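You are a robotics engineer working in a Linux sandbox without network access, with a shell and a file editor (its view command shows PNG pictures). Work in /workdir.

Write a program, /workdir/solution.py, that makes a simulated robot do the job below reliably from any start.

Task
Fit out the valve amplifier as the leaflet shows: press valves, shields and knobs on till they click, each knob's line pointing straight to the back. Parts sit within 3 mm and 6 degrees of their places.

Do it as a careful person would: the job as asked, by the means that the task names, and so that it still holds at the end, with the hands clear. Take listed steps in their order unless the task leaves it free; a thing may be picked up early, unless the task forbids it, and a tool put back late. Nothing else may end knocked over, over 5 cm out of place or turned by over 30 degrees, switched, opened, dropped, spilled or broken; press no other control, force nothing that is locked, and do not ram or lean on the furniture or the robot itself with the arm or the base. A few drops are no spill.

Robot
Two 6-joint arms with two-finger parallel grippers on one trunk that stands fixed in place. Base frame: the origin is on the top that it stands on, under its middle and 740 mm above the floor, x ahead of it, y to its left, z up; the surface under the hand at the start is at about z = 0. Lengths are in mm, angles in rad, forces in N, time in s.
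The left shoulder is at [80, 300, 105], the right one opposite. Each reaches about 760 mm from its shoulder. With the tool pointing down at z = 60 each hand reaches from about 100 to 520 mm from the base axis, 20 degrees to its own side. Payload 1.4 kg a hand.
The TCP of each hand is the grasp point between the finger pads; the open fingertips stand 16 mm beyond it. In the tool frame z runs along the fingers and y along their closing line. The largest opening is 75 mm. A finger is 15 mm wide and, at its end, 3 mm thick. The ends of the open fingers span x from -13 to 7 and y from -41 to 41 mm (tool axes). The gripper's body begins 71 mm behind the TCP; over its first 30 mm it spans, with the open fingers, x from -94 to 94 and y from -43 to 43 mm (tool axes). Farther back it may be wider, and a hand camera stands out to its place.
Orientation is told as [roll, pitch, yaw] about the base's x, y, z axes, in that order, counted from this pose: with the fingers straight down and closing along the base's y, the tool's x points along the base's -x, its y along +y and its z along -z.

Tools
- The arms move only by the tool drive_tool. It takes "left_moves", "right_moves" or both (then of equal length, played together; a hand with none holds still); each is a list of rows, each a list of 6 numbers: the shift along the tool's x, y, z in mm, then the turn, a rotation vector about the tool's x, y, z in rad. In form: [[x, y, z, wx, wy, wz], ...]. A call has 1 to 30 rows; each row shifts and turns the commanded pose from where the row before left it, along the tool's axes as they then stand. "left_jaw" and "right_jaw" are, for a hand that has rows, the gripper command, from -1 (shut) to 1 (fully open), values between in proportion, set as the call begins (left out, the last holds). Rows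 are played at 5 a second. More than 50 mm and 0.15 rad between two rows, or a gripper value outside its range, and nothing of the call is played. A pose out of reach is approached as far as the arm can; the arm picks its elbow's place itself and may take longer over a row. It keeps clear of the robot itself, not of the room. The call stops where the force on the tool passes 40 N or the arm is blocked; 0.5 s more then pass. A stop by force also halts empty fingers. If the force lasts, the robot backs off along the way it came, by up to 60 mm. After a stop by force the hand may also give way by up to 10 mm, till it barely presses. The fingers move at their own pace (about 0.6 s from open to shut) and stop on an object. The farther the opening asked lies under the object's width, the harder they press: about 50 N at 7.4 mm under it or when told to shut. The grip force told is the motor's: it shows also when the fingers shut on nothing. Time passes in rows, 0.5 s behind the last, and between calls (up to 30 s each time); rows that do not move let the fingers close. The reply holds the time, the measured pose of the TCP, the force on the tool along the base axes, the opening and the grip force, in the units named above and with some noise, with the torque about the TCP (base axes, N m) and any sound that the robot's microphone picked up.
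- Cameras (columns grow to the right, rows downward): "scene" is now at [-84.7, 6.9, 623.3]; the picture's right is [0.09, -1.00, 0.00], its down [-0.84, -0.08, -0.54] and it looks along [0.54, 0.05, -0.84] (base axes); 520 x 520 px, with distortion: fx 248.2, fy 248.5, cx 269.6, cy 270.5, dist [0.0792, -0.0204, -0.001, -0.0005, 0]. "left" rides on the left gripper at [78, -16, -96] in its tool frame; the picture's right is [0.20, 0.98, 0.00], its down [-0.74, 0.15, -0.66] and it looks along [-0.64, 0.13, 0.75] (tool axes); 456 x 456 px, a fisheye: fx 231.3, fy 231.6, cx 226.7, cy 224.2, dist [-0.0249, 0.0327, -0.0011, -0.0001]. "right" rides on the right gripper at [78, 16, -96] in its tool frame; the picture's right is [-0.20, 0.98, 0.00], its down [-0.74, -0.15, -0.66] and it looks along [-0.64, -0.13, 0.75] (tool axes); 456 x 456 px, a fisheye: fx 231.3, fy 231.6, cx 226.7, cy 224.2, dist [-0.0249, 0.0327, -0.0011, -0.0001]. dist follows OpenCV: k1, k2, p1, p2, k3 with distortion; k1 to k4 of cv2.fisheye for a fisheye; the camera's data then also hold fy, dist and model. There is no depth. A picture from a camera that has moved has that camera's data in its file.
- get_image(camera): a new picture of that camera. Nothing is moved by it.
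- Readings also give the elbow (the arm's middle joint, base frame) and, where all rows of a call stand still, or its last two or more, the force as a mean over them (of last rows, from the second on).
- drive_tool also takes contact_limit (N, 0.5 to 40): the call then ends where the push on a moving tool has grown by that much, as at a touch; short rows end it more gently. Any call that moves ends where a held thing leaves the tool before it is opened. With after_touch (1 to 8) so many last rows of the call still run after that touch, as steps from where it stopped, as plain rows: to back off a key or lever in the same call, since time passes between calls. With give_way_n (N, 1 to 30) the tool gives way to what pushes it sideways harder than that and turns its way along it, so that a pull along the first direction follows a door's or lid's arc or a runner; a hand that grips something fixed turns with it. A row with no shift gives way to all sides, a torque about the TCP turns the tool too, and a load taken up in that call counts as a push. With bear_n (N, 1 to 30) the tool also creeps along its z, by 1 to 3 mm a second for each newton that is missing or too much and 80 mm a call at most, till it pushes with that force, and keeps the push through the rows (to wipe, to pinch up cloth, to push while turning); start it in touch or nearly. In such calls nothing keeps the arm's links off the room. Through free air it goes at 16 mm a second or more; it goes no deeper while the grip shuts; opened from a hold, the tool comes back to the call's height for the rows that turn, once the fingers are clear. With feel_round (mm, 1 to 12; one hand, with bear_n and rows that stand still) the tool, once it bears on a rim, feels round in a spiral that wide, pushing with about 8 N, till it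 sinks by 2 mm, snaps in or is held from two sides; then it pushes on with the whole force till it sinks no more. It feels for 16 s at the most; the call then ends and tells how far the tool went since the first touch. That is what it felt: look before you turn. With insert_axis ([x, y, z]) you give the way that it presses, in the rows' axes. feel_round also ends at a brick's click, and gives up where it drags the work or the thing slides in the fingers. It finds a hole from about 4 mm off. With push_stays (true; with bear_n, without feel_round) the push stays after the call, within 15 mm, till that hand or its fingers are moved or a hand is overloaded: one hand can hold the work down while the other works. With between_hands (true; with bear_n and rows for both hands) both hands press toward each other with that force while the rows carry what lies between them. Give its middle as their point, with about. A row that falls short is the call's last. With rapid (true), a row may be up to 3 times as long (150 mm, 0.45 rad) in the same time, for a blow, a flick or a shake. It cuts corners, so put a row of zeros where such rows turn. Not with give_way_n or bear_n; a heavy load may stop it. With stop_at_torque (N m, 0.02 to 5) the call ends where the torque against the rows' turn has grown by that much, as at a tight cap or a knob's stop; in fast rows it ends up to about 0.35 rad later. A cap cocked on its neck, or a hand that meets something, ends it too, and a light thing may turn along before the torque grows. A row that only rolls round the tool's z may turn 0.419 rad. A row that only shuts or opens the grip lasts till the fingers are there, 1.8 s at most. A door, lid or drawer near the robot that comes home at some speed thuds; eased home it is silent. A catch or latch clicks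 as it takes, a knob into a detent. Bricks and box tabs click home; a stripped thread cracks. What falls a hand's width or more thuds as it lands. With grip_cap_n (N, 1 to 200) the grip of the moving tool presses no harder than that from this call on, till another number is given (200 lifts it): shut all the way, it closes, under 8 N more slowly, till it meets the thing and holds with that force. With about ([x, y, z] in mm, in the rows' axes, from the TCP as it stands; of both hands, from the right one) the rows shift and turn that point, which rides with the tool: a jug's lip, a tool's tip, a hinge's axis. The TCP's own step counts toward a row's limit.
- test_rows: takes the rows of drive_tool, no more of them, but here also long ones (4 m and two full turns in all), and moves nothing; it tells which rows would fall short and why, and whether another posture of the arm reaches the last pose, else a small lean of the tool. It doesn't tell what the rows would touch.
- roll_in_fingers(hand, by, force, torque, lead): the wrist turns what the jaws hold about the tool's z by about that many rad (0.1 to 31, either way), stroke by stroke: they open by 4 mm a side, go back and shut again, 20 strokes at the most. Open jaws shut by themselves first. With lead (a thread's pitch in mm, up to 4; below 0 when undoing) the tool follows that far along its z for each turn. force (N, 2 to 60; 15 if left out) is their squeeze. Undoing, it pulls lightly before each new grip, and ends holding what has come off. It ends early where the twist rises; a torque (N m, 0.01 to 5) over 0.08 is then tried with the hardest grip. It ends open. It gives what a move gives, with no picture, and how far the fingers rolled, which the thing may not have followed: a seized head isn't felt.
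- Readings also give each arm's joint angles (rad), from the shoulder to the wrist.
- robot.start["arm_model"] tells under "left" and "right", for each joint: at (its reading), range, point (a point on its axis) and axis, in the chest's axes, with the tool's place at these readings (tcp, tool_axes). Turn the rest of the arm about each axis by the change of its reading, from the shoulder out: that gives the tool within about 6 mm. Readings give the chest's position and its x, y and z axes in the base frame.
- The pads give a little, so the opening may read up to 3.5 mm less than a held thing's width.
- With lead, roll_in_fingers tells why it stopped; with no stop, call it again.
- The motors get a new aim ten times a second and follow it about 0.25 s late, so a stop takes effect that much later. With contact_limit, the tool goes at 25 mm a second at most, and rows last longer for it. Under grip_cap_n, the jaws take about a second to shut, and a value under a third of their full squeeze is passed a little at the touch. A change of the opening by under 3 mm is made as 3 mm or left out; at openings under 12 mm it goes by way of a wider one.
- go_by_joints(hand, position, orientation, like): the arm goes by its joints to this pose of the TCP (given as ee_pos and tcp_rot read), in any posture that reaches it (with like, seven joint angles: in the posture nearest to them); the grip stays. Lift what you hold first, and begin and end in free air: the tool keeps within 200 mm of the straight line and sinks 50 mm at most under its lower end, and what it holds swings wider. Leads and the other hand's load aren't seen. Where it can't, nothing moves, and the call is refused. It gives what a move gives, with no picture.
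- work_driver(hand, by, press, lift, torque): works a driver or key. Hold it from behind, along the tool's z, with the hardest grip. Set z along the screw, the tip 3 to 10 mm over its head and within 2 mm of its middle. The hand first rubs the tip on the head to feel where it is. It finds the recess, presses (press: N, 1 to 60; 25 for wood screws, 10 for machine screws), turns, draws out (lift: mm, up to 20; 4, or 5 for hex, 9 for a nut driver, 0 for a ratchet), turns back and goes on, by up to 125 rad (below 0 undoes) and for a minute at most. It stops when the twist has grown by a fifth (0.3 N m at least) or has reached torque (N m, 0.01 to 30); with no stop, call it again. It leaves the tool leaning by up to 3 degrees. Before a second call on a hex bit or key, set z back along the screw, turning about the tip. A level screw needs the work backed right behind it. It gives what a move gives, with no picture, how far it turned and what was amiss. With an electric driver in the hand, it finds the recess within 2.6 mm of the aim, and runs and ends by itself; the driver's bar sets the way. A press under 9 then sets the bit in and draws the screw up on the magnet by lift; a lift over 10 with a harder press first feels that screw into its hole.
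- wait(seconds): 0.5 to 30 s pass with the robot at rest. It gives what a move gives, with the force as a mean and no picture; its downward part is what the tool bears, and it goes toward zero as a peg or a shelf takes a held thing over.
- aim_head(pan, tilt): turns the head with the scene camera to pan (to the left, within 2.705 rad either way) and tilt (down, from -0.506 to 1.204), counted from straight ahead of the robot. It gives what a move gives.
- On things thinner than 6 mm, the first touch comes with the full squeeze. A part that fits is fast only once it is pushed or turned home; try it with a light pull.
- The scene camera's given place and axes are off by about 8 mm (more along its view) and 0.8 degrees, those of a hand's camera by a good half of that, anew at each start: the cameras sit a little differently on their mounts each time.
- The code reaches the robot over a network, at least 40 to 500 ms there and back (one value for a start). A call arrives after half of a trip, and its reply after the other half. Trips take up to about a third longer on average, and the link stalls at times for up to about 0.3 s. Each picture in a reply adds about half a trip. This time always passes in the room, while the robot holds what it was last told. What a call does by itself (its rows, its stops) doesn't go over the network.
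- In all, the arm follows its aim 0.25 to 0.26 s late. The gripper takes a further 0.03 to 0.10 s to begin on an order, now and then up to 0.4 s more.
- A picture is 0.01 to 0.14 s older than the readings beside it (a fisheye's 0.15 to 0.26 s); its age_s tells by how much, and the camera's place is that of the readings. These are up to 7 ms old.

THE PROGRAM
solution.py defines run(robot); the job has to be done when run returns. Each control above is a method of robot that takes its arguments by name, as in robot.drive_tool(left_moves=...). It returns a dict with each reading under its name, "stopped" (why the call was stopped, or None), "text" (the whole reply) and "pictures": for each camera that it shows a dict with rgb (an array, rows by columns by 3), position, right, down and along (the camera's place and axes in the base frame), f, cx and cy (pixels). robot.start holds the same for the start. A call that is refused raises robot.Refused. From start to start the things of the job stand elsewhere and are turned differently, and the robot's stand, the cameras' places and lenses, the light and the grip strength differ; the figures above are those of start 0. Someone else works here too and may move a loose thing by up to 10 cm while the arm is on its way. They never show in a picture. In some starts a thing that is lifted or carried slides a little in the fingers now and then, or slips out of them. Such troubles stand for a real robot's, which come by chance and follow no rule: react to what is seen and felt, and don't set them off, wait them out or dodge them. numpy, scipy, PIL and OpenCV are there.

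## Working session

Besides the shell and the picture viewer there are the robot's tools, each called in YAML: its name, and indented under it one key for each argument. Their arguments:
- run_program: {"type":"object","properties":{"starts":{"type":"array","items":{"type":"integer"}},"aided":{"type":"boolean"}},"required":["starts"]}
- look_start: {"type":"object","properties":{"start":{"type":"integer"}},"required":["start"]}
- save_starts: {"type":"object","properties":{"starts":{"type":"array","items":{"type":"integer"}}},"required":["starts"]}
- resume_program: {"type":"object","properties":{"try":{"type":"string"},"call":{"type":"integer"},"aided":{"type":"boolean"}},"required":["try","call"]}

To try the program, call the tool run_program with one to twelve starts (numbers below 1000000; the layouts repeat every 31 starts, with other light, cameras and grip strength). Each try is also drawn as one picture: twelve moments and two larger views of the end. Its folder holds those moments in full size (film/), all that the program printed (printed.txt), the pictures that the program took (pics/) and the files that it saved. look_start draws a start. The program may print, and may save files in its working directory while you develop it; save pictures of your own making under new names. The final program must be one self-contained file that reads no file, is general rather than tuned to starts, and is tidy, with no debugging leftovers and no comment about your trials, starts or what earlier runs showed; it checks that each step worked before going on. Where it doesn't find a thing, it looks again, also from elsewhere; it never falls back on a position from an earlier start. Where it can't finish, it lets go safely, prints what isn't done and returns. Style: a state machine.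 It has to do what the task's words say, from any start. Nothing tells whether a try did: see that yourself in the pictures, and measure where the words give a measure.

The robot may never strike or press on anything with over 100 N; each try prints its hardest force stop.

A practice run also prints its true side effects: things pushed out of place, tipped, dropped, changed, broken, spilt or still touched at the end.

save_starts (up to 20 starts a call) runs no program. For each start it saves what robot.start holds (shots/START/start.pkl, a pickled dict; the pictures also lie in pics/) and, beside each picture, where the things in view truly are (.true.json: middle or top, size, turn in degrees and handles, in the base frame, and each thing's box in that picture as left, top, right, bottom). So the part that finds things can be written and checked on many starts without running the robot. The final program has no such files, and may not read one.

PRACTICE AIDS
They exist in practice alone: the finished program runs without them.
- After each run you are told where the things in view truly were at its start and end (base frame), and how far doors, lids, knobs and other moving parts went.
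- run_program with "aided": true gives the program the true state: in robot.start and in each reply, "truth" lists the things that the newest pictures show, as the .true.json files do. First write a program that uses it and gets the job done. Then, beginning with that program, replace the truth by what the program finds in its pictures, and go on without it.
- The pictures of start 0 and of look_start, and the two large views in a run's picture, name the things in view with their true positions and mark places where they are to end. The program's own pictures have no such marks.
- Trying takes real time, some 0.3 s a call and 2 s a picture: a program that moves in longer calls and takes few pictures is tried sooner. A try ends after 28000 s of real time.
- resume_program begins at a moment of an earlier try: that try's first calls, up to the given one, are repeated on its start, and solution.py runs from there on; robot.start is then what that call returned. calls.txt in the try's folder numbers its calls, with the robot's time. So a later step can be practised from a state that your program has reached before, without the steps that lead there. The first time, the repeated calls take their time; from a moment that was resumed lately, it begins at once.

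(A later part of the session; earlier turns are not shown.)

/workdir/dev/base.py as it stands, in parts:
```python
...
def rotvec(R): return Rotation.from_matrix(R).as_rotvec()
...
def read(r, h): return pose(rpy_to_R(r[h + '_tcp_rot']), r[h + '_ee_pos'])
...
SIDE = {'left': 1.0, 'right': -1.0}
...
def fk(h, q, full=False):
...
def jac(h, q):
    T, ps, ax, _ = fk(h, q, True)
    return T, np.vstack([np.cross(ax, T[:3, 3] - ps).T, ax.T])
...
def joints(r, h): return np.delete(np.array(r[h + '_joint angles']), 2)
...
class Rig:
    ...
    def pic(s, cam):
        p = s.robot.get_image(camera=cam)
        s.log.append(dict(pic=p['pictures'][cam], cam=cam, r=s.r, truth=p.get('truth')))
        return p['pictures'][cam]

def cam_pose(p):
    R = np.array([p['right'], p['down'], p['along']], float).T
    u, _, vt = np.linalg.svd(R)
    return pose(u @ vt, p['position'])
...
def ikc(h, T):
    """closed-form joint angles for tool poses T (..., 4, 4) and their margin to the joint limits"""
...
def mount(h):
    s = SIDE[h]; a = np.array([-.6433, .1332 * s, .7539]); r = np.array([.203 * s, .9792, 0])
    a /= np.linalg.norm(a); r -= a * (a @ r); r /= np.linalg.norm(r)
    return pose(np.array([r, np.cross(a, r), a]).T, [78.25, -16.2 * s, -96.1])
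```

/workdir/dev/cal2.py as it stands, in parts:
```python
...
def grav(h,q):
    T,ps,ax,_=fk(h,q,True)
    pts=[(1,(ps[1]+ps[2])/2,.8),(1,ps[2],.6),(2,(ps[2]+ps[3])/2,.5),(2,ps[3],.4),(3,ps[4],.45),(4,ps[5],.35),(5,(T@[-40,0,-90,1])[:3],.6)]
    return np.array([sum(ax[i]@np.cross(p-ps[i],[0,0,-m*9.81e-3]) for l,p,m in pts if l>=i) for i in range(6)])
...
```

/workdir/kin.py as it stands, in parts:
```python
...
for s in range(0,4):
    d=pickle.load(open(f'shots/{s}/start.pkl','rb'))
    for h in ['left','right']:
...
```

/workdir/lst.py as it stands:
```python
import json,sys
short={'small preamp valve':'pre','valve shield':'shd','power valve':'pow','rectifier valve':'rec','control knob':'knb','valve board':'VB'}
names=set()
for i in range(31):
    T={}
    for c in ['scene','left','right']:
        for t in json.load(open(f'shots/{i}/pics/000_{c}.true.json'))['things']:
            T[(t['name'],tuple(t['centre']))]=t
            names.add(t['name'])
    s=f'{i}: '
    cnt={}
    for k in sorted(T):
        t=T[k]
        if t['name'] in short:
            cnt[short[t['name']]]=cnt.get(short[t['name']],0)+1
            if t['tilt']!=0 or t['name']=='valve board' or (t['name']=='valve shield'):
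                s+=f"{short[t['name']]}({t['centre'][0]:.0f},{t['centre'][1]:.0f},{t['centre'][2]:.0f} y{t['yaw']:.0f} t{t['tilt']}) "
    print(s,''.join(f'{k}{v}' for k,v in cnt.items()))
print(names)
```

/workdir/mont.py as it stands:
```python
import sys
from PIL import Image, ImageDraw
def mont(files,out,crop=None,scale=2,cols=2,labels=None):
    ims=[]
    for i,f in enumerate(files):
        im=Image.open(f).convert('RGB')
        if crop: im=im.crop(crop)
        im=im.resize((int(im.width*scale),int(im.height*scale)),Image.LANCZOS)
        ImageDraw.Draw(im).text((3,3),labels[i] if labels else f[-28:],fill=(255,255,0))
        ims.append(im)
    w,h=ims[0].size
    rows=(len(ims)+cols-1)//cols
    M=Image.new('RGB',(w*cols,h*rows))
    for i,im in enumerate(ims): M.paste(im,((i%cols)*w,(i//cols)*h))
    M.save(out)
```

View /workdir/start0/pics/000_scene.png

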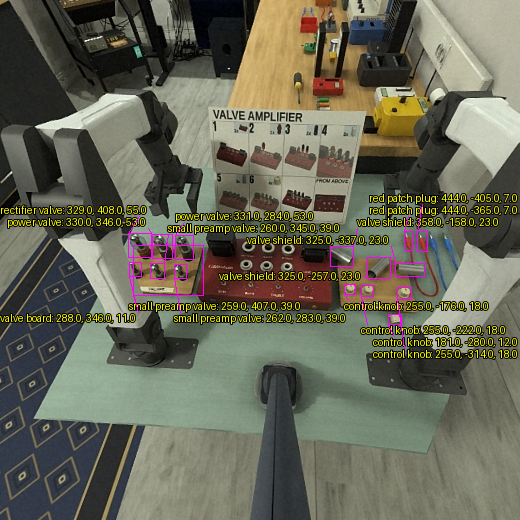

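```bash
cd /workdir && python3 lst.py && python3 -c "
import json
d=json.load(open('shots/0/pics/000_scene.true.json'))
for k,v in d.items():
    if k!='things': print(k,v)
for t in d['things']: print(t)
" && tail -30 solution.py && ls runs/*
```

```text
0: knb(181,-280,12 y-76 t98) VB(288,346,11 y-89 t0) shd(325,-337,23 y-178 t90) shd(325,-257,23 y-138 t90) shd(358,-158,23 y143 t90)  knb4pow2rec1pre3VB1shd3
1: pre(176,492,10 y-69 t91) pre(194,372,16 y179 t112) VB(285,345,11 y-90 t0) shd(308,-168,23 y128 t90) shd(327,-245,40 y-90 t0) shd(424,-330,14 y140 t90)  knb4pow2rec1pre3VB1shd3
2: pre(173,257,19 y44 t91) VB(239,193,11 y-90 t0) shd(286,-467,23 y-126 t90) shd(294,-288,14 y84 t90) shd(317,-406,23 y108 t89)  knb4pow2rec1pre3VB1shd3
3: pre(142,427,10 y1 t91) VB(285,345,11 y-90 t0) shd(354,-155,23 y-126 t90) shd(358,-239,23 y111 t89) shd(369,-328,22 y-50 t106)  knb4pow2rec1pre3VB1shd3
4: knb(197,-399,15 y61 t33) pre(210,329,19 y40 t91) VB(276,242,11 y-91 t0) shd(312,-273,23 y-171 t90) shd(327,-407,40 y-90 t0) shd(440,-351,14 y-170 t90)  knb4pow2rec1pre3VB1shd3
5: pre(147,256,10 y0 t91) VB(285,245,11 y-90 t0) shd(320,-329,23 y-40 t90) shd(359,-407,23 y-37 t90) shd(373,-300,22 y-3 t75)  knb3pow2rec1pre3VB1shd3
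6: pre(215,293,19 y25 t91) VB(285,245,11 y-90 t0) shd(122,-520,14 y-134 t90) shd(339,-411,23 y62 t89) shd(354,-303,23 y42 t91)  knb4pow2rec1pre3VB1shd3
7: VB(285,245,11 y-90 t0) shd(301,-426,23 y20 t90) shd(331,-314,23 y40 t90) shd(398,-257,14 y-6 t90)  knb3pow2rec1pre2VB1shd3
8: pre(157,316,10 y32 t91) pre(190,292,15 y131 t77) VB(285,245,11 y-90 t0) shd(277,-432,23 y50 t90) shd(317,-262,23 y158 t90) shd(377,-318,21 y-2 t103)  knb3pow2rec1pre3VB1shd3
9: pre(143,251,16 y-140 t110) VB(235,195,11 y-90 t0) shd(260,-319,23 y-30 t90) shd(287,-471,23 y32 t90) shd(323,-402,21 y1 t76)  knb3pow2rec1pre3VB1shd3
10: pow(199,257,22 y-173 t78) pre(131,302,10 y-169 t91) VB(285,245,11 y-90 t0) shd(327,-345,40 y-90 t0) shd(335,-278,23 y-84 t90) shd(374,-398,21 y-58 t104)  knb3pow2rec1pre3VB1shd3
11: pre(176,425,10 y-173 t91) VB(288,338,11 y-91 t0) shd(326,-156,23 y128 t89) shd(349,-254,23 y-116 t91) shd(373,-310,21 y-57 t76)  knb4pow2rec1pre3VB1shd3
12: pre(150,324,10 y-129 t91) VB(285,345,11 y-90 t0) shd(327,-307,40 y-90 t0) shd(327,-245,40 y-90 t0) shd(357,-152,23 y52 t90)  knb4pow2rec1pre3VB1shd3
13: VB(279,339,11 y-88 t0) shd(327,-307,40 y-90 t0) shd(327,-245,40 y-90 t0) shd(327,-183,40 y-90 t0)  knb4pow2rec1pre2VB1shd3
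14: VB(285,245,11 y-90 t0) shd(321,-334,23 y47 t90) shd(327,-283,40 y-90 t0) shd(350,-390,23 y-75 t90)  knb3pow2rec1pre3VB1shd3
15: knb(197,-365,15 y-146 t34) VB(285,295,11 y-90 t0) shd(327,-357,40 y-90 t0) shd(354,-292,23 y-44 t90) shd(412,-364,14 y-2 t90)  knb4pow2rec1pre2VB1shd3
16: VB(286,288,11 y-91 t0) shd(329,-385,23 y177 t90) shd(355,-334,23 y68 t90) shd(375,-194,18 y63 t99)  knb4pow2rec1pre3VB1shd3
17: pre(156,221,10 y48 t91) pre(163,331,10 y14 t89) VB(281,247,11 y-92 t0) shd(246,-268,23 y-44 t91) shd(312,-263,23 y13 t89) shd(327,-345,40 y-90 t0)  knb3pow2rec1pre3VB1shd3
18: VB(285,245,11 y-90 t0) shd(327,-345,40 y-90 t0) shd(336,-385,23 y126 t90) shd(391,-239,14 y-100 t90)  knb4pow2rec1pre3VB1shd3
19: VB(285,245,11 y-90 t0) shd(227,-455,14 y-87 t90) shd(327,-345,40 y-90 t0) shd(358,-431,23 y21 t91)  knb3pow2rec1pre3VB1shd3
20: pre(222,398,19 y4 t89) VB(284,344,11 y-94 t0) shd(313,-169,23 y154 t91) shd(327,-245,40 y-90 t0) shd(334,-290,23 y147 t90)  knb4pow2rec1pre3VB1shd3
21: VB(285,345,11 y-90 t0) shd(345,-165,23 y77 t90) shd(348,-308,23 y-29 t90) shd(360,-230,23 y45 t90)  knb4pow2rec1pre3VB1shd3
22: knb(195,-273,14 y-31 t28) VB(286,340,11 y-93 t0) shd(327,-307,40 y-90 t0) shd(327,-245,40 y-90 t0) shd(327,-183,40 y-90 t0)  knb4pow2rec1pre3VB1shd3
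23: pre(148,200,10 y-137 t91) VB(285,245,11 y-90 t0) shd(203,-457,14 y-116 t90) shd(293,-426,23 y62 t90) shd(327,-301,23 y-67 t90)  knb4pow2rec1pre3VB1shd3
24: VB(285,345,11 y-90 t0) shd(334,-329,23 y148 t91) shd(349,-270,23 y121 t89) shd(352,-165,23 y130 t89)  knb4pow2rec1pre2VB1shd3
25: VB(285,345,11 y-90 t0) shd(176,-344,14 y-167 t90) shd(320,-256,23 y65 t90) shd(324,-169,23 y-82 t90)  knb4pow2rec1pre2VB1shd3
26: pre(130,284,10 y153 t91) VB(235,195,11 y-90 t0) shd(251,-476,23 y18 t90) shd(252,-306,23 y5 t90) shd(431,-337,14 y-3 t90)  knb4pow2rec1pre3VB1shd3
27: VB(280,249,11 y-90 t0) shd(307,-428,23 y-168 t90) shd(327,-345,40 y-90 t0) shd(345,-291,23 y96 t90)  knb3pow2rec1pre3VB1shd3
28: knb(195,-325,14 y-92 t27) shd(327,-183,40 y-90 t0) shd(350,-252,23 y-34 t90) shd(450,-304,14 y-171 t90)  knb4pow2rec1pre3shd3
29: pre(155,247,10 y-126 t89) VB(285,245,11 y-90 t0) shd(327,-407,40 y-90 t0) shd(340,-298,23 y113 t90) shd(379,-395,20 y-2 t78)  knb4pow2rec1pre3VB1shd3
30: VB(281,249,11 y-95 t0) shd(299,-272,23 y156 t91) shd(343,-389,23 y56 t91) shd(365,-304,23 y-125 t89)  knb3pow2rec1pre2VB1shd3
{'valve shield', 'power valve', 'amplifier leaflet', 'knob board', 'valve board', 'small preamp valve', 'blue patch lead', 'red patch plug', 'rectifier valve', 'red patch lead', 'control knob'}
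time_s 0.0
{'name': 'small preamp valve', 'centre': [259.0, 407.0, 39.0], 'size': [21.0, 21.0, 58.0], 'yaw': -89.0, 'tilt': 0, 'foot_top_z': [10.0, 68.0], 'box': [129, 262, 141, 276]}
{'name': 'small preamp valve', 'centre': [260.0, 345.0, 39.0], 'size': [21.0, 21.0, 58.0], 'yaw': -89.0, 'tilt': 0, 'foot_top_z': [10.0, 68.0], 'box': [150, 263, 164, 278]}
{'name': 'small preamp valve', 'centre': [262.0, 283.0, 39.0], 'size': [21.0, 21.0, 58.0], 'yaw': -89.0, 'tilt': 0, 'foot_top_z': [10.0, 68.0], 'box': [174, 264, 186, 278]}
{'name': 'valve shield', 'centre': [358.0, -158.0, 23.0], 'size': [28.0, 28.0, 62.0], 'yaw': 143.0, 'tilt': 90, 'foot_top_z': [9.0, 37.0], 'box': [330, 246, 353, 266]}
{'name': 'valve shield', 'centre': [325.0, -257.0, 23.0], 'size': [28.0, 28.0, 62.0], 'yaw': -138.0, 'tilt': 90, 'foot_top_z': [9.0, 37.0], 'box': [367, 257, 390, 278]}
{'name': 'valve shield', 'centre': [325.0, -337.0, 23.0], 'size': [28.0, 28.0, 62.0], 'yaw': -178.0, 'tilt': 90, 'foot_top_z': [9.0, 37.0], 'box': [395, 263, 424, 276]}
{'name': 'power valve', 'centre': [330.0, 346.0, 53.0], 'size': [32.0, 32.0, 85.0], 'yaw': -89.0, 'tilt': 0, 'foot_top_z': [10.0, 95.0], 'box': [152, 234, 172, 258]}
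{'name': 'power valve', 'centre': [331.0, 284.0, 53.0], 'size': [32.0, 32.0, 85.0], 'yaw': -89.0, 'tilt': 0, 'foot_top_z': [10.0, 95.0], 'box': [175, 235, 193, 259]}
{'name': 'rectifier valve', 'centre': [329.0, 408.0, 55.0], 'size': [38.0, 38.0, 89.0], 'yaw': -89.0, 'tilt': 0, 'foot_top_z': [10.0, 99.0], 'box': [128, 233, 151, 257]}
{'name': 'control knob', 'centre': [255.0, -176.0, 18.0], 'size': [27.0, 27.0, 18.0], 'yaw': -90.0, 'tilt': 0, 'foot_top_z': [9.0, 27.0], 'box': [344, 284, 355, 294]}
{'name': 'control knob', 'centre': [255.0, -222.0, 18.0], 'size': [27.0, 27.0, 18.0], 'yaw': -90.0, 'tilt': 0, 'foot_top_z': [9.0, 27.0], 'box': [361, 285, 373, 296]}
{'name': 'control knob', 'centre': [181.0, -280.0, 12.0], 'size': [27.0, 27.0, 18.0], 'yaw': -76.0, 'tilt': 98, 'foot_top_z': [-7.0, 30.0], 'box': [388, 314, 401, 324]}
{'name': 'control knob', 'centre': [255.0, -314.0, 18.0], 'size': [27.0, 27.0, 18.0], 'yaw': -90.0, 'tilt': 0, 'foot_top_z': [9.0, 27.0], 'box': [397, 287, 411, 299]}
{'name': 'red patch plug', 'centre': [444.0, -365.0, 7.0], 'size': [14.0, 14.0, 72.0], 'yaw': -90.0, 'tilt': 90, 'foot_top_z': [0.0, 14.0], 'box': [404, 231, 412, 250]}
{'name': 'valve board', 'centre': [288.0, 346.0, 11.0], 'size': [190.0, 160.0, 21.0], 'yaw': -89.0, 'tilt': 0, 'foot_top_z': [0.0, 21.0], 'box': [133, 245, 203, 295]}
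{'name': 'red patch plug', 'centre': [444.0, -405.0, 7.0], 'size': [14.0, 14.0, 72.0], 'yaw': -90.0, 'tilt': 90, 'foot_top_z': [0.0, 14.0], 'box': [417, 231, 427, 251]}
    print(amp)
    for h in SIDE:
        probes = []
        for i in range(350):
            yaw = rng.uniform(-2.2, 2.2); az = rng.uniform(-1.3, 1.3); z = rng.choice([10, 10, 25, 60, 110])
            R = rot([0, 0, az]) @ rot([rng.uniform(-.7, .7), rng.uniform(-1.1, .8), 0]) @ rot([0, 0, yaw]) @ DOWN
            Ts = np.array([pose(R, [60 + r * np.cos(az), 300 * SIDE[h] + r * np.sin(az), z]) for r in np.r_[330, np.arange(310, 20, -10)]])
            q, m = ikc(h, Ts)
            if m[0] < .03 or (Ts[0] @ [78, 0, -96, 1])[2] < 10: continue
            Ts = [g.cmd[h]] + list(Ts)
            rows = [[float(x) for x in (*D[:3, 3], *rotvec(D[:3, :3]))] for D in [inv(a) @ b for a, b in zip(Ts, Ts[1:])]]
            try: probes.append((Ts[1:], robot.test_rows(**{h + '_moves': rows})['text']))
            except robot.Refused as e: print(e)
        g.log.append(dict(probes=probes, h=h))
        n = 0
        while n < 50:
            p = np.array([rng.uniform(-90, 90), rng.uniform(-200, 200), rng.uniform(140, 220) - 56]) + amp
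            T = tool(h, p, rng.uniform(-.3, 1.0)) @ pose(rot([rng.uniform(-.6, .6), 0, 0]) @ rot([0, 0, rng.uniform(-1.6, 1.6)]), [0, 0, 0])
            C = T @ [78, 0, -96, 1]; a = T[:3, :3] @ [-.64, 0, .75]; d = amp + [-30, 0, 0] - C[:3]
            if ikc(h, T)[1] < .05 or C[2] < 150 or (T @ [-94, 0, -71, 1])[2] < 160 or a @ d / np.linalg.norm(d) < .72 or np.linalg.norm(d) > 260: continue
            q0, q1 = g.q[h], ikc(h, T)[0]
            mid = [fk(h, q0 + (q1 - q0) * t) for t in np.linspace(0, 1, 8)]
            if min(min(M[2, 3], (M @ [78, 0, -96, 1])[2] - 10) for M in mid) < 138 or max(M[0, 3] for M in mid) > amp[0] + 130: continue
            if np.abs(q1 - q0).max() > 2.8: continue
            n += 1
            if g.go(**{h: T}, still=4, test=False): g.pic(h)
        T = g.cmd[h].copy()
        g.go(**{h: tool(h, [T[0, 3], T[1, 3], 240], .7)})
        g.go(**{h: tool(h, [330, 330 * SIDE[h], 200], .3)})
    pickle.dump(g.log, open('log.pkl', 'wb'))
runs/003_start10:
pics

runs/004_start0:
calls.txt
film
film.png
log.pkl
pics
printed.txt
solution.py

runs/005_start0:
calls.txt
film
film.png
log.pkl
pics
printed.txt
solution.py

runs/006_start13:
calls.txt
film
film.png
log.pkl
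pics
printed.txt
solution.py

runs/007_start5:
calls.txt
film
film.png
log.pkl
pics
printed.txt
solution.py

runs/007_start9:
calls.txt
film
film.png
log.pkl
pics
printed.txt
solution.py

runs/008_start15:
calls.txt
film
film.png
log.pkl
pics
printed.txt
solution.py

runs/008_start3:
calls.txt
film
film.png
log.pkl
pics
printed.txt
solution.py

runs/008_start8:
calls.txt
film
film.png
log.pkl
pics
printed.txt
solution.py
```

```bash
cd /workdir && ls runs/007_start9/pics/*.png | tr '\n' ' ' ; python3 - <<'E'
import pickle,numpy as np
L=pickle.load(open('runs/007_start9/log.pkl','rb'))
for i,e in enumerate(L):
    if 'pic' in e: print(i,e['cam'],np.round(e['pic']['position']),np.round(e['pic']['along'],2),e['r'].get(e['cam']+'_width'))
E
```

```text
runs/007_start9/pics/000_left.png runs/007_start9/pics/000_right.png runs/007_start9/pics/000_scene.png runs/007_start9/pics/003_left.png runs/007_start9/pics/004_right.png runs/007_start9/pics/010_left.png runs/007_start9/pics/011_right.png runs/007_start9/pics/014_left.png runs/007_start9/pics/015_right.png runs/007_start9/pics/018_left.png runs/007_start9/pics/019_right.png runs/007_start9/pics/023_left.png runs/007_start9/pics/024_right.png runs/007_start9/pics/027_left.png runs/007_start9/pics/028_right.png runs/007_start9/pics/031_left.png runs/007_start9/pics/032_right.png runs/007_start9/pics/036_left.png runs/007_start9/pics/037_right.png runs/007_start9/pics/040_left.png runs/007_start9/pics/041_right.png runs/007_start9/pics/044_left.png runs/007_start9/pics/045_right.png runs/007_start9/pics/048_scene.png runs/007_start9/pics/050_scene.png runs/007_start9/pics/052_scene.png runs/007_start9/pics/057_left.png runs/007_start9/pics/058_right.png runs/007_start9/pics/061_left.png runs/007_start9/pics/062_right.png runs/007_start9/pics/068_left.png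 runs/007_start9/pics/072_left.png runs/007_start9/pics/075_left.png runs/007_start9/pics/079_left.png runs/007_start9/pics/082_left.png runs/007_start9/pics/085_left.png runs/007_start9/pics/089_left.png runs/007_start9/pics/092_left.png runs/007_start9/pics/095_left.png runs/007_start9/pics/099_left.png runs/007_start9/pics/102_left.png runs/007_start9/pics/106_left.png runs/007_start9/pics/112_right.png runs/007_start9/pics/115_right.png runs/007_start9/pics/119_right.png runs/007_start9/pics/122_right.png runs/007_start9/pics/126_right.png runs/007_start9/pics/129_right.png runs/007_start9/pics/133_right.png runs/007_start9/pics/136_right.png runs/007_start9/pics/140_right.png runs/007_start9/pics/143_right.png runs/007_start9/pics/146_right.png runs/007_start9/pics/150_right.png 2 left [279. 281. 248.] [ 0.8   0.13 -0.58] 74.9
3 right [ 281. -280.  246.] [ 0.8  -0.13 -0.58] 74.9
6 left [301. 282. 236.] [ 0.95  0.13 -0.28] 74.9
7 right [ 302. -280.  236.] [ 0.95 -0.13 -0.28] 74.9
9 left [301. 282. 236.] [ 0.95  0.13 -0.28] 49.0
10 right [ 302. -280.  236.] [ 0.95 -0.13 -0.28] 49.0
12 left [300. 282. 236.] [ 0.95  0.13 -0.28] 25.9
13 right [ 302. -280.  236.] [ 0.95 -0.13 -0.28] 25.9
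15 left [300. 282. 235.] [ 0.95  0.13 -0.28] 7.9
16 right [ 302. -280.  236.] [ 0.95 -0.13 -0.28] 7.9
18 left [232. 282. 267.] [ 0.78  0.13 -0.61] 74.9
19 right [ 233. -281.  266.] [ 0.78 -0.13 -0.61] 74.9
21 left [185. 282. 266.] [ 0.65  0.13 -0.75] 74.9
22 right [ 187. -282.  263.] [ 0.65 -0.14 -0.75] 74.9
24 left [266. 262. 266.] [ 0.06  0.65 -0.76] 74.9
25 right [ 268. -262.  265.] [ 0.06 -0.65 -0.75] 74.9
27 left [259. 327. 258.] [ 0.05  0.71 -0.7 ] 74.9
28 right [ 259. -327.  258.] [ 0.05 -0.71 -0.7 ] 74.9
30 left [163. 427. 269.] [ 0.28  0.73 -0.62] 74.9
31 right [ 161. -426.  268.] [ 0.29 -0.73 -0.62] 74.9
32 scene [-96.  -0. 612.] [ 0.41 -0.   -0.91] None
33 scene [-107.   36.  612.] [ 0.34  0.23 -0.91] None
34 scene [-107.  -36.  612.] [ 0.34 -0.23 -0.91] None
36 left [237. 372. 265.] [ 0.32 -0.57 -0.75] 74.9
37 right [ 236. -370.  264.] [ 0.32  0.58 -0.75] 74.9
39 left [207. 272. 263.] [ 0.31 -0.64 -0.7 ] 74.9
40 right [ 207. -274.  262.] [ 0.31  0.64 -0.7 ] 74.9
43 left [234.  16. 242.] [ 0.29 -0.88 -0.37] 74.9
45 left [255.  83. 233.] [ 0.26 -0.85 -0.46] 74.9
47 left [232. 162. 234.] [ 0.61 -0.7  -0.38] 74.9
49 left [274.  47. 263.] [ 0.8  -0.38 -0.47] 74.9
51 left [233. 150. 209.] [ 0.75 -0.57 -0.33] 74.9
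53 left [195. 120. 216.] [ 0.78 -0.49 -0.4 ] 74.9
55 left [213.  71. 226.] [ 0.39 -0.76 -0.51] 74.9
57 left [258. 117. 215.] [ 0.56 -0.77 -0.32] 74.9
59 left [162.  61. 247.] [ 0.73 -0.47 -0.5 ] 74.9
61 left [274. 146. 243.] [ 0.76 -0.43 -0.49] 74.9
63 left [235.  24. 207.] [ 0.83 -0.49 -0.26] 74.9
65 left [199. 165. 280.] [ 0.21 -0.63 -0.75] 74.9
68 right [ 150. -149.  235.] [ 0.69  0.57 -0.45] 74.9
70 right [ 321. -144.  221.] [ 0.42  0.8  -0.43] 74.9
72 right [253.  57. 224.] [ 0.88  0.45 -0.13] 74.9
74 right [215.   4. 217.] [ 0.14  0.89 -0.44] 74.9
76 right [153. -71. 227.] [ 0.77  0.44 -0.47] 74.9
78 right [ 275. -165.  221.] [ 0.12  0.96 -0.26] 74.9
80 right [ 187. -124.  244.] [ 0.48  0.67 -0.57] 74.9
82 right [345. -95. 217.] [-0.05  0.91 -0.42] 74.9
84 right [233. -60. 248.] [ 0.45  0.63 -0.63] 74.9
86 right [257. -60. 256.] [ 0.67  0.47 -0.57] 74.9
88 right [262. -58. 213.] [ 0.16  0.91 -0.39] 74.9
90 right [259. -76. 197.] [ 0.94  0.27 -0.21] 74.9
```

```bash
cd /workdir && python3 -c "
from mont import mont
d='runs/007_start9/pics/'
mont([d+'027_left.png',d+'028_right.png',d+'031_left.png',d+'032_right.png',d+'057_left.png',d+'058_right.png'],'/tmp/a.png',scale=1.4,cols=2)"
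```

```text
(no output)
```

View /tmp/a.png

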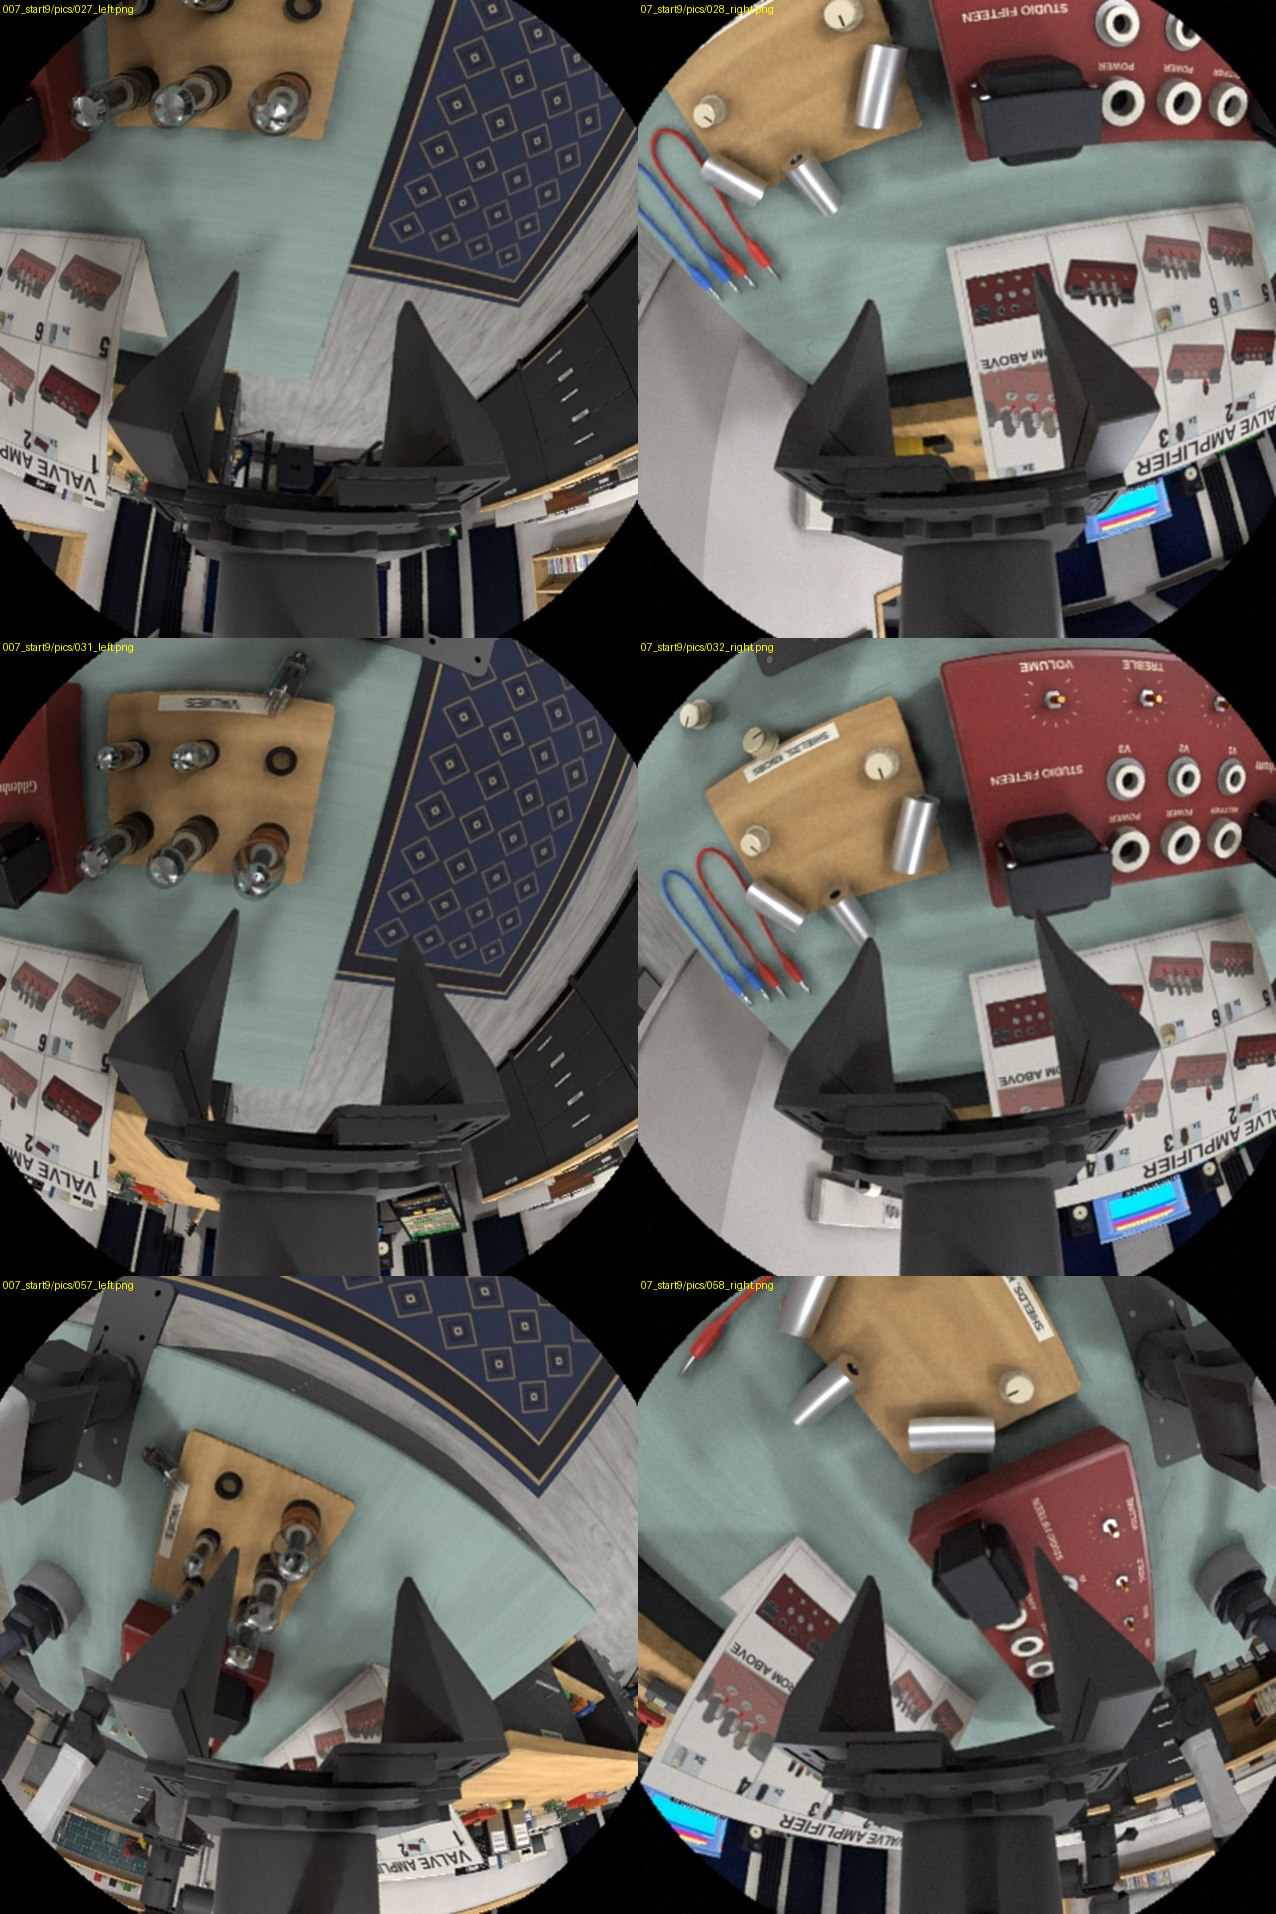

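```bash
cd /workdir && cat > dev/stiff.py <<'E'
import pickle,sys
sys.path.insert(0,'dev')
from base import *
np.set_printoptions(precision=3,suppress=True,linewidth=200)
for run in ('008_start3','008_start8','008_start15'):
    L=pickle.load(open(f'runs/{run}/log.pkl','rb'))
    for h in SIDE:
        D=[];Tq=[];S=[];prev=None;Q=[]
        for e in L:
            if 'q' in e and h in e['moved']:
                r=e['r'];q=ikc(h,read(r,h))[0];T,J=jac(h,q);J[:3]/=1000
                F=np.r_[r.get(h+'_mean force',r[h+'_ft_force']),r[h+'_torque']]
                if prev is not None:
                    D.append(e['q'][h]-q);Tq.append(J.T@F);S.append(np.sign(q-prev));Q.append(q)
                prev=q
        D=np.array(D);Tq=np.array(Tq);S=np.array(S)
        k=[np.polyfit(D[:,i],Tq[:,i],1) for i in range(6)]
        print(run,h,'k',np.array(k)[:,0],'res',np.array([np.std(Tq[:,i]-np.polyval(k[i],D[:,i])) for i in range(6)]))
        print('   d+',np.array([np.median(D[S[:,i]>0,i]) for i in range(6)])*1e3,'d-',np.array([np.median(D[S[:,i]<0,i]) for i in range(6)])*1e3, 'mad',np.array([np.median(abs(D[S[:,i]>0,i]-np.median(D[S[:,i]>0,i]))) for i in range(6)])*1480)
print(r['text'])
print(np.array([joints(r,h),q]))
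E
python3 dev/stiff.py
```

```text
008_start3 left k [-27.352  33.654 -89.625  39.414   1.463  -7.485] res [0.482 0.457 0.659 1.067 0.144 0.194]
   d+ [ 5.734 14.985 17.015 16.503 12.353 10.091] d- [ -8.729 -17.375 -19.471 -14.857 -10.049 -12.164] mad [4.509 4.878 3.724 7.948 3.202 5.102]
008_start3 right k [-28.456  30.455 -83.04   40.282   0.787  -0.912] res [0.469 0.43  0.685 0.752 0.131 0.152]
   d+ [ 1.136 12.195 14.364 12.133  8.475  5.698] d- [ -8.56  -12.883 -17.869 -17.471 -14.494 -13.48 ] mad [3.935 5.999 5.525 6.082 6.06  3.006]
008_start8 left k [-42.522  32.915 -86.161  33.649   1.587  -4.744] res [0.409 0.452 0.605 0.876 0.135 0.155]
   d+ [ 7.865 11.779 14.275 15.348 12.768 12.968] d- [ -6.173 -12.848 -19.994 -14.665 -10.843 -10.606] mad [2.988 3.886 3.669 3.937 4.618 3.403]
008_start8 right k [-14.731  23.841 -79.967  37.488  -2.689  -6.833] res [0.599 0.426 0.632 0.867 0.135 0.165]
   d+ [ 2.493 19.164 10.449 16.396  9.25  10.141] d- [ -8.028 -15.111 -23.119 -13.605 -13.7   -13.354] mad [4.975 6.211 9.878 4.164 5.327 1.898]
008_start15 left k [-17.924  33.567 -85.709  49.206   1.447  -5.557] res [0.411 0.416 0.66  0.829 0.122 0.158]
   d+ [ 5.4   15.    18.257 13.288 12.787 11.935] d- [ -6.693 -15.619 -18.885 -17.163 -11.678 -10.05 ] mad [3.007 4.927 4.352 5.007 6.018 5.084]
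008_start15 right k [-28.227  35.922 -83.576  41.493  -1.377  -6.266] res [0.59  0.293 0.751 0.938 0.14  0.163]
   d+ [ 6.139 15.809 17.525 13.431 11.749 12.662] d- [ -2.856 -15.078 -19.184 -18.608 -10.781  -7.861] mad [4.421 5.654 8.175 5.065 3.737 3.317]
time_s: 425.9
left_ee_pos: [330.1, 330.8, 200.5]
left_tcp_rot: [0.001, -0.307, 0.11]
left_ft_force: [-1.2, 0.0, -0.2]
left_torque: [0.01, 0.0, 0.0]
left_width: 74.9
left_gripper_force: 0.1
left_joint angles: [-0.113, -0.075, 0.0, 1.588, 1.323, 1.573, -0.002]
left_elbow: [60.1, 300.0, 367.9]
right_ee_pos: [330.7, -330.7, 197.9]
right_tcp_rot: [-0.007, -0.309, -0.113]
right_ft_force: [-4.5, 0.4, -4.1]
right_torque: [-0.06, -0.07, -0.05]
right_width: 74.9
right_gripper_force: 0.0
right_joint angles: [-0.108, -0.077, 0.0, 1.599, 1.311, 1.58, 0.005]
right_elbow: [60.0, -300.0, 368.0]
right joints allow a turn about the tool's z of: [2.094, -2.094]
chest position: [-0.2, -0.2, 105.0]
chest axes: [[1.0, 0.0, 0.0], [0.0, 1.0, 0.0], [0.0, 0.0, 1.0]]
head pan, tilt: [0.0, 1.0]
[[-0.108 -0.077  1.599  1.311  1.58   0.005]
 [-0.109 -0.078  1.599  1.311  1.579  0.004]]
```

```bash
cd /workdir && sed -n '/^def run/,$p' solution.py | head -24; python3 - <<'E'
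import pickle,sys
sys.path.insert(0,'dev')
from base import *
np.set_printoptions(precision=4,suppress=True,linewidth=200)
for s in (0,1,2,3):
    st=pickle.load(open(f'shots/{s}/start.pkl','rb'))
    for h in SIDE:
        p=st['pictures'][h];C=cam_pose(p);T=read(st,h)@mount(h)
        print(s,h,C[:3,3]-T[:3,3],rotvec(C[:3,:3]@T[:3,:3].T))
print({k:v for k,v in p.items() if k!='rgb'}); print(st.keys())
L=pickle.load(open(f'runs/008_start3/log.pkl','rb'))
for e in L:
    if 'probes' in e:
        import collections,re
        c=collections.Counter(re.sub(r'[-\d.]+','#',t)[:260] for _,t in e['probes'])
        for k,v in c.most_common(8): print(v,k)
        print(e['probes'][3][1])
        break
E
```

```text
def run(robot):
    g = Rig(robot)
    rng = np.random.default_rng(int(robot.start['pictures']['scene']['f'] * 10))
    g.log.append(dict(start={k: v for k, v in robot.start.items()}))
    g.go(left=tool('left', [330, 330, 200], .3), right=tool('right', [330, -330, 200], .3))
    robot.aim_head(pan=0.0, tilt=1.0); g.pic('scene')
    amp = [t for t in g.log[-1]['truth'] if 'chassis' in t['name']]
    amp = np.array(amp[0]['centre']) if amp else np.array([285, 0, 56.])
    print(amp)
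    for h in SIDE:
        probes = []
        for i in range(350):
            yaw = rng.uniform(-2.2, 2.2); az = rng.uniform(-1.3, 1.3); z = rng.choice([10, 10, 25, 60, 110])
            R = rot([0, 0, az]) @ rot([rng.uniform(-.7, .7), rng.uniform(-1.1, .8), 0]) @ rot([0, 0, yaw]) @ DOWN
            Ts = np.array([pose(R, [60 + r * np.cos(az), 300 * SIDE[h] + r * np.sin(az), z]) for r in np.r_[330, np.arange(310, 20, -10)]])
            q, m = ikc(h, Ts)
            if m[0] < .03 or (Ts[0] @ [78, 0, -96, 1])[2] < 10: continue
            Ts = [g.cmd[h]] + list(Ts)
            rows = [[float(x) for x in (*D[:3, 3], *rotvec(D[:3, :3]))] for D in [inv(a) @ b for a, b in zip(Ts, Ts[1:])]]
            try: probes.append((Ts[1:], robot.test_rows(**{h + '_moves': rows})['text']))
            except robot.Refused as e: print(e)
        g.log.append(dict(probes=probes, h=h))
        n = 0
        while n < 50:
0 left [0.0387 1.3523 0.2729] [0.0001 0.0003 0.0003]
0 right [-0.0425  0.0409 -0.0651] [-0.0005  0.0007  0.002 ]
1 left [-0.4714 -1.2217  0.2671] [-0.0006 -0.0007  0.0012]
1 right [ 0.3896 -0.105  -1.1424] [-0.0002 -0.0014  0.0004]
2 left [-1.8094 -1.3731 -1.0472] [-0.0015 -0.0003  0.0016]
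2 right [0.0125 0.2728 0.1956] [-0.0016 -0.0005 -0.    ]
3 left [-1.1163  0.7278  0.5085] [-0.0008  0.0013  0.0007]
3 right [-0.0716  0.2254 -0.0178] [-0.0014  0.0011  0.0007]
{'position': array([ 320.5, -279.2,  222.5]), 'right': array([0.2052, 0.9787, 0.0079]), 'down': array([ 0.7431, -0.1611,  0.6495]), 'along': array([ 0.6369, -0.1274, -0.7603]), 'f': 231.3, 'cx': 226.7, 'cy': 224.2, 'fy': 231.6, 'dist': array([-0.0249,  0.0327, -0.0011, -0.0001]), 'model': 'fisheye', 'age_s': 0.226}
dict_keys(['stopped', 'text', 'time_s', 'left_ee_pos', 'left_tcp_rot', 'left_ft_force', 'left_torque', 'left_width', 'left_gripper_force', 'left_joint angles', 'left_elbow', 'right_ee_pos', 'right_tcp_rot', 'right_ft_force', 'right_torque', 'right_width', 'right_gripper_force', 'right_joint angles', 'right_elbow', 'chest position', 'chest axes', 'head pan, tilt', 'pictures', 'arm_model'])
27 left hand would fall short: row #, #, #, #, #, #, #, #, #, #, #, # (row #: the arm would meet the robot's body; short by # mm and # rad; no clear posture reaches the last pose from here)
27 left hand would fall short: row #, #, #, #, #, #, #, #, #, #, # (row #: the arm would meet the robot's body; short by # mm and # rad; no clear posture reaches the last pose from here)
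21 left hand would fall short: row #, #, #, #, #, #, #, #, # (row #: the arm would meet the robot's body; short by # mm and # rad; no clear posture reaches the last pose from here)
19 left hand would fall short: row #, #, #, #, #, #, #, #, #, #, #, #, #, #, #, # (row #: the arm would meet the robot's body; short by # mm and # rad; no clear posture reaches the last pose from here)
18 left hand would fall short: row #, #, #, #, #, #, #, #, #, # (row #: the arm would meet the robot's body; short by # mm and # rad; no clear posture reaches the last pose from here)
18 left hand would fall short: row #, #, #, #, #, #, #, #, #, #, #, #, # (row #: the arm would meet the robot's body; short by # mm and # rad; no clear posture reaches the last pose from here)
16 left hand would fall short: row #, #, #, #, #, #, #, #, #, #, #, #, #, # (row #: the arm would meet the robot's body; short by # mm and # rad; no clear posture reaches the last pose from here)
16 left hand would fall short: row #, #, #, #, #, #, #, # (row #: the arm would meet the robot's body; short by # mm and # rad; no clear posture reaches the last pose from here)
left hand would fall short: row 17, 18, 19, 20, 21, 22, 23, 24, 25, 26, 27, 28, 29, 30 (row 17: the arm would meet the robot's body; short by 9.0 mm and 0.0 rad; no clear posture reaches the last pose from here)
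```

```bash
mkdir -p /workdir/src && cd /workdir && cat > src/a_geometry.py <<'E'
import base64
import zlib

import cv2
import numpy as np
from scipy.optimize import least_squares
from scipy.spatial.transform import Rotation

DEG = np.pi / 180
EX, EY, EZ = np.eye(3)


# ---------------------------------------------------------------- geometry

def rot(v):
    return cv2.Rodrigues(np.asarray(v, float))[0]


def rotvec(R):
    return Rotation.from_matrix(R).as_rotvec()


def pose(R=np.eye(3), p=(0, 0, 0)):
    R, p = np.asarray(R, float), np.asarray(p, float)
    T = np.zeros(np.broadcast_shapes(R.shape[:-2], p.shape[:-1]) + (4, 4))
    T[..., :3, :3], T[..., :3, 3], T[..., 3, 3] = R, p, 1
    return T


def inv(T):
    R = np.swapaxes(T[..., :3, :3], -1, -2)
    return pose(R, -(R @ T[..., :3, 3:])[..., 0])


def apply(T, X):
    return np.asarray(X, float) @ np.swapaxes(T[..., :3, :3], -1, -2) + T[..., None, :3, 3] \
        if T.ndim > 2 else np.asarray(X, float) @ T[:3, :3].T + T[:3, 3]


def moved(T, shift):
    return pose(T[..., :3, :3], T[..., :3, 3] + shift)


def nudged(T, x):
    """T turned by the rotation vector x[:3] and shifted by x[3:], in its own axes."""
    return T @ pose(rot(x[:3]), x[3:])


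def norm(v):
    return np.sqrt(np.square(v).sum(-1))


def unit(v):
    v = np.asarray(v, float)
    return v / (norm(v)[..., None] + 1e-12)


def wrap(angle):
    return (angle + np.pi) % (2 * np.pi) - np.pi


def turn(axis, angle):
    """Rotations about a coordinate axis (0, 1 or 2) for an array of angles."""
    c, s = np.cos(angle), np.sin(angle)
    i, j = (axis + 1) % 3, (axis + 2) % 3
    R = np.zeros(np.shape(angle) + (3, 3))
    R[..., axis, axis], R[..., i, i], R[..., j, j], R[..., i, j], R[..., j, i] = 1, c, c, -s, s
    return R


def frame_along(axis):
    """A rotation that takes z to the given axis."""
    x = unit(np.cross(EY if abs(axis[1]) < 0.9 else EX, axis))
    return np.column_stack([x, np.cross(axis, x), axis])


# ---------------------------------------------------------------- kinematics
# Joints: azimuth, shoulder, elbow, wrist pitch, wrist yaw, roll; the frame sits under the arm's base axis.

SIDE = {'left': 1.0, 'right': -1.0}
DOWN = np.diag([-1.0, 1.0, -1.0])
JOINT_AXIS = (2, 1, 1, 1, 2, 0)
JOINT_AT = np.array([[0, 0, 0], [20, 0, 105], [0, 0, 264], [245, 0, 60], [74, 0, 0], [0, 0, 0]], float)
JOINT_LOW = np.array([-2.3, -1.535, -1.535, -1.535, -1.3, -2.059])
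JOINT_HIGH = np.array([2.3, 2.059, 1.483, 1.535, 1.3, 2.059])
FLANGE = pose([[0, 0, 1], [0, 1, 0], [-1, 0, 0]], [166.3, 0, -44])
LINK_MASSES = [(1, (0, 0, 189), 1.4), (2, (177, 0, 43), 0.9), (3, (74, 0, 0), 0.45), (4, (35, 0, 0), 0.35),
               (5, (76, 0, -4), 0.6)]


def links(q):
    """Frames of the six links and of the tool, for joint angles (..., 6)."""
    T, frames = np.eye(4), []
    for i in range(6):
        T = T @ pose(turn(JOINT_AXIS[i], q[..., i]), JOINT_AT[i])
        frames.append(T)
    return np.stack(frames + [T @ FLANGE], -3)


def joint_axes(frames):
    return np.stack([frames[..., i, :3, JOINT_AXIS[i]] for i in range(6)], -2)


def jacobian(frames, point):
    """Rows 0 to 2: how the joints move a point that rides on the tool; rows 3 to 5: how they turn it."""
    axes = joint_axes(frames)
    return np.swapaxes(np.concatenate([np.cross(axes, point[..., None, :] - frames[..., :6, :3, 3]), axes], -1), -1, -2)


def gravity_torque(frames):
    axes, torque = joint_axes(frames), 0
    for link, at, mass in LINK_MASSES:
        lever = (frames[..., link, :3, :] @ [*at, 1])[..., None, :] - frames[..., :6, :3, 3]
        torque = torque + (np.arange(6) <= link) * (axes * np.cross(lever, -9.81e-3 * mass * EZ)).sum(-1)
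    return torque


def solve_joints(T):
    """Joint angles for tool poses (..., 4, 4); the elbow reads far out of range where the pose is out of reach."""
    upper, fore, bend = 264.0, np.hypot(245, 60), np.arctan2(60, 245)
    x, z = T[..., :3, 0], T[..., :3, 2]
    wrist = T[..., :3, 3] - 166.3 * z - 44.0 * x - 105 * EZ
    azimuth = np.arctan2(wrist[..., 1], wrist[..., 0])
    axes = turn(2, azimuth)
    out, side = axes[..., 0], axes[..., 1]
    yaw = np.arcsin(np.clip((z * side).sum(-1), -1, 1))
    pitch = np.arctan2(-z[..., 2], (z * out).sum(-1))
    normal = out * np.sin(pitch)[..., None] + EZ * np.cos(pitch)[..., None]
    roll = np.arctan2((x * np.cross(normal, z)).sum(-1), -(x * normal).sum(-1))
    reach, height = norm(wrist[..., :2]) - 20 - 74 * np.cos(pitch), wrist[..., 2] + 74 * np.sin(pitch)
    span = np.hypot(reach, height)
    cosine = (upper ** 2 + span ** 2 - fore ** 2) / (2 * upper * span)
    shoulder = np.arctan2(reach, height) - np.arccos(np.clip(cosine, -1, 1))
    slope = np.arctan2(upper * np.cos(shoulder) - height, reach - upper * np.sin(shoulder)) + bend
    elbow = np.where(np.abs(cosine) < 0.99, slope - shoulder, -3.0)
    return np.stack([azimuth, shoulder, elbow, pitch - slope, yaw, roll], -1)


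def joint_margin(q):
    return np.minimum(q - JOINT_LOW, JOINT_HIGH - q).min(-1)


def tool_axes(heading, tilt=0.0, lean=0.0):
    """Fingers down with the camera behind, facing heading; tilt swings them forward, lean to the left."""
    heading, tilt, lean = np.broadcast_arrays(heading, tilt, lean)
    return turn(2, heading) @ turn(0, lean) @ turn(1, -tilt) @ DOWN


def camera_mount(side):
    along, right = unit([-0.6433, 0.1332 * side, 0.7539]), np.array([0.203 * side, 0.9792, 0])
    right = unit(right - along * (along @ right))
    return pose(np.column_stack([right, np.cross(along, right), along]), [78.25, -16.2 * side, -96.1])


# ---------------------------------------------------------------- cameras

def given_pose(picture):
    u, _, vt = np.linalg.svd(np.column_stack([picture['right'], picture['down'], picture['along']]))
    return pose(u @ vt, picture['position'])


def sample(image, uv, method=cv2.INTER_LINEAR):
    uv = np.asarray(uv, np.float32)
    flat = uv.reshape(-1, 2)
    padded = np.concatenate([flat, np.zeros((-len(flat) % 512, 2), np.float32)]).reshape(-1, 512, 2)
    values = cv2.remap(image, padded, None, method).reshape(-1, *image.shape[2:])
    return values[:len(flat)].reshape(uv.shape[:-1] + image.shape[2:])


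class View:
    """A picture, with its lens and the pose T of its camera."""

    def __init__(self, picture, T):
        self.rgb, self.T = np.asarray(picture['rgb']), T
        self.focal = np.array([picture['f'], picture['fy']])
        self.centre = np.array([picture['cx'], picture['cy']])
        self.dist = np.asarray(picture['dist'], float)
        self.fisheye = picture['model'] == 'fisheye'

    @property
    def eye(self):
        return self.T[:3, 3]

    def project(self, X, T=None):
        T = self.T if T is None else T
        c, k = (np.asarray(X, float) - T[:3, 3]) @ T[:3, :3], self.dist
        if self.fisheye:
            r = norm(c[..., :2]) + 1e-9
            t = np.arctan2(r, c[..., 2])
            t2 = np.minimum(t * t, 2.5)
            ab = c[..., :2] * (t * (1 + t2 * (k[0] + t2 * (k[1] + t2 * (k[2] + t2 * k[3])))) / r)[..., None]
        else:
            ab = c[..., :2] / np.maximum(c[..., 2:], 1e-3)
            r2 = np.minimum(np.square(ab).sum(-1, keepdims=True), 3.0)
            tangential = k[[3, 2]]
            ab = ab * (1 + r2 * (k[0] + r2 * (k[1] + r2 * k[4])) + 2 * (ab @ tangential)[..., None]) + r2 * tangential
        return ab * self.focal + self.centre

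    def rays(self, uv):
        ab, k = (np.asarray(uv, float) - self.centre) / self.focal, self.dist
        if self.fisheye:
            r = norm(ab)[..., None] + 1e-9
            t = r
            for _ in range(6):
                t2 = t * t
                t = r / (1 + t2 * (k[0] + t2 * (k[1] + t2 * (k[2] + t2 * k[3]))))
            d = np.concatenate([ab / r * np.sin(t), np.cos(t)], -1)
        else:
            ab = cv2.undistortPoints(ab.reshape(-1, 1, 2), np.eye(3), k).reshape(ab.shape)
            d = unit(np.concatenate([ab, np.ones_like(ab[..., :1])], -1))
        return d @ self.T[:3, :3].T

    def on_plane(self, uv, z):
        d = self.rays(uv)
        return self.eye + d * (z - self.eye[2]) / d[..., 2:]

    def inside(self, uv, border=4):
        within = ((uv > border) & (uv < self.rgb.shape[0] - 1 - border)).all(-1)
        return within & (norm(uv - self.centre) < 268 - border) if self.fisheye else within
E
python3 - <<'E'
import sys,pickle
sys.path.insert(0,'/workdir/dev')
import base as B
exec(open('/workdir/src/a_geometry.py').read())
rng=np.random.default_rng(0)
for h,s in SIDE.items():
    q=np.array([.3,.2,.1,1.,.4,-.7])
    qo=np.array([-s*q[0],q[1],q[2]+np.pi/2,q[3],np.pi/2+s*q[4],-s*q[5]])
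    T=moved(links(q)[6],[60,300*s,0]);print(np.abs(T-B.fk(h,qo)).max(),solve_joints(links(q)[6]))
st=pickle.load(open('/workdir/shots/0/start.pkl','rb'))
for c in st['pictures']:
    p=st['pictures'][c];v=View(p,given_pose(p));X=np.array([[400,200,10.],[300,-100,50]])
    print(np.abs(v.project(X)-B.project(p,v.T,X)).max(), np.abs(v.rays(v.project(X[0]))-unit(X[0]-v.eye)).max())
import cal2
print(gravity_torque(links(q)),cal2.grav(h,qo))
E
```

```text
0.03824099845388673 [ 0.3  0.2  0.1  1.   0.4 -0.7]
0.03824099845388673 [ 0.3  0.2  0.1  1.   0.4 -0.7]
0.0 7.241984789629896e-13
0.0 4.416438265708589e-06
5.684341886080802e-14 4.539080222798475e-10
[ 0.    7.16  5.46  0.4  -0.2  -0.  ] [ 0.    7.16  5.46  0.4   0.2  -0.  ]
```

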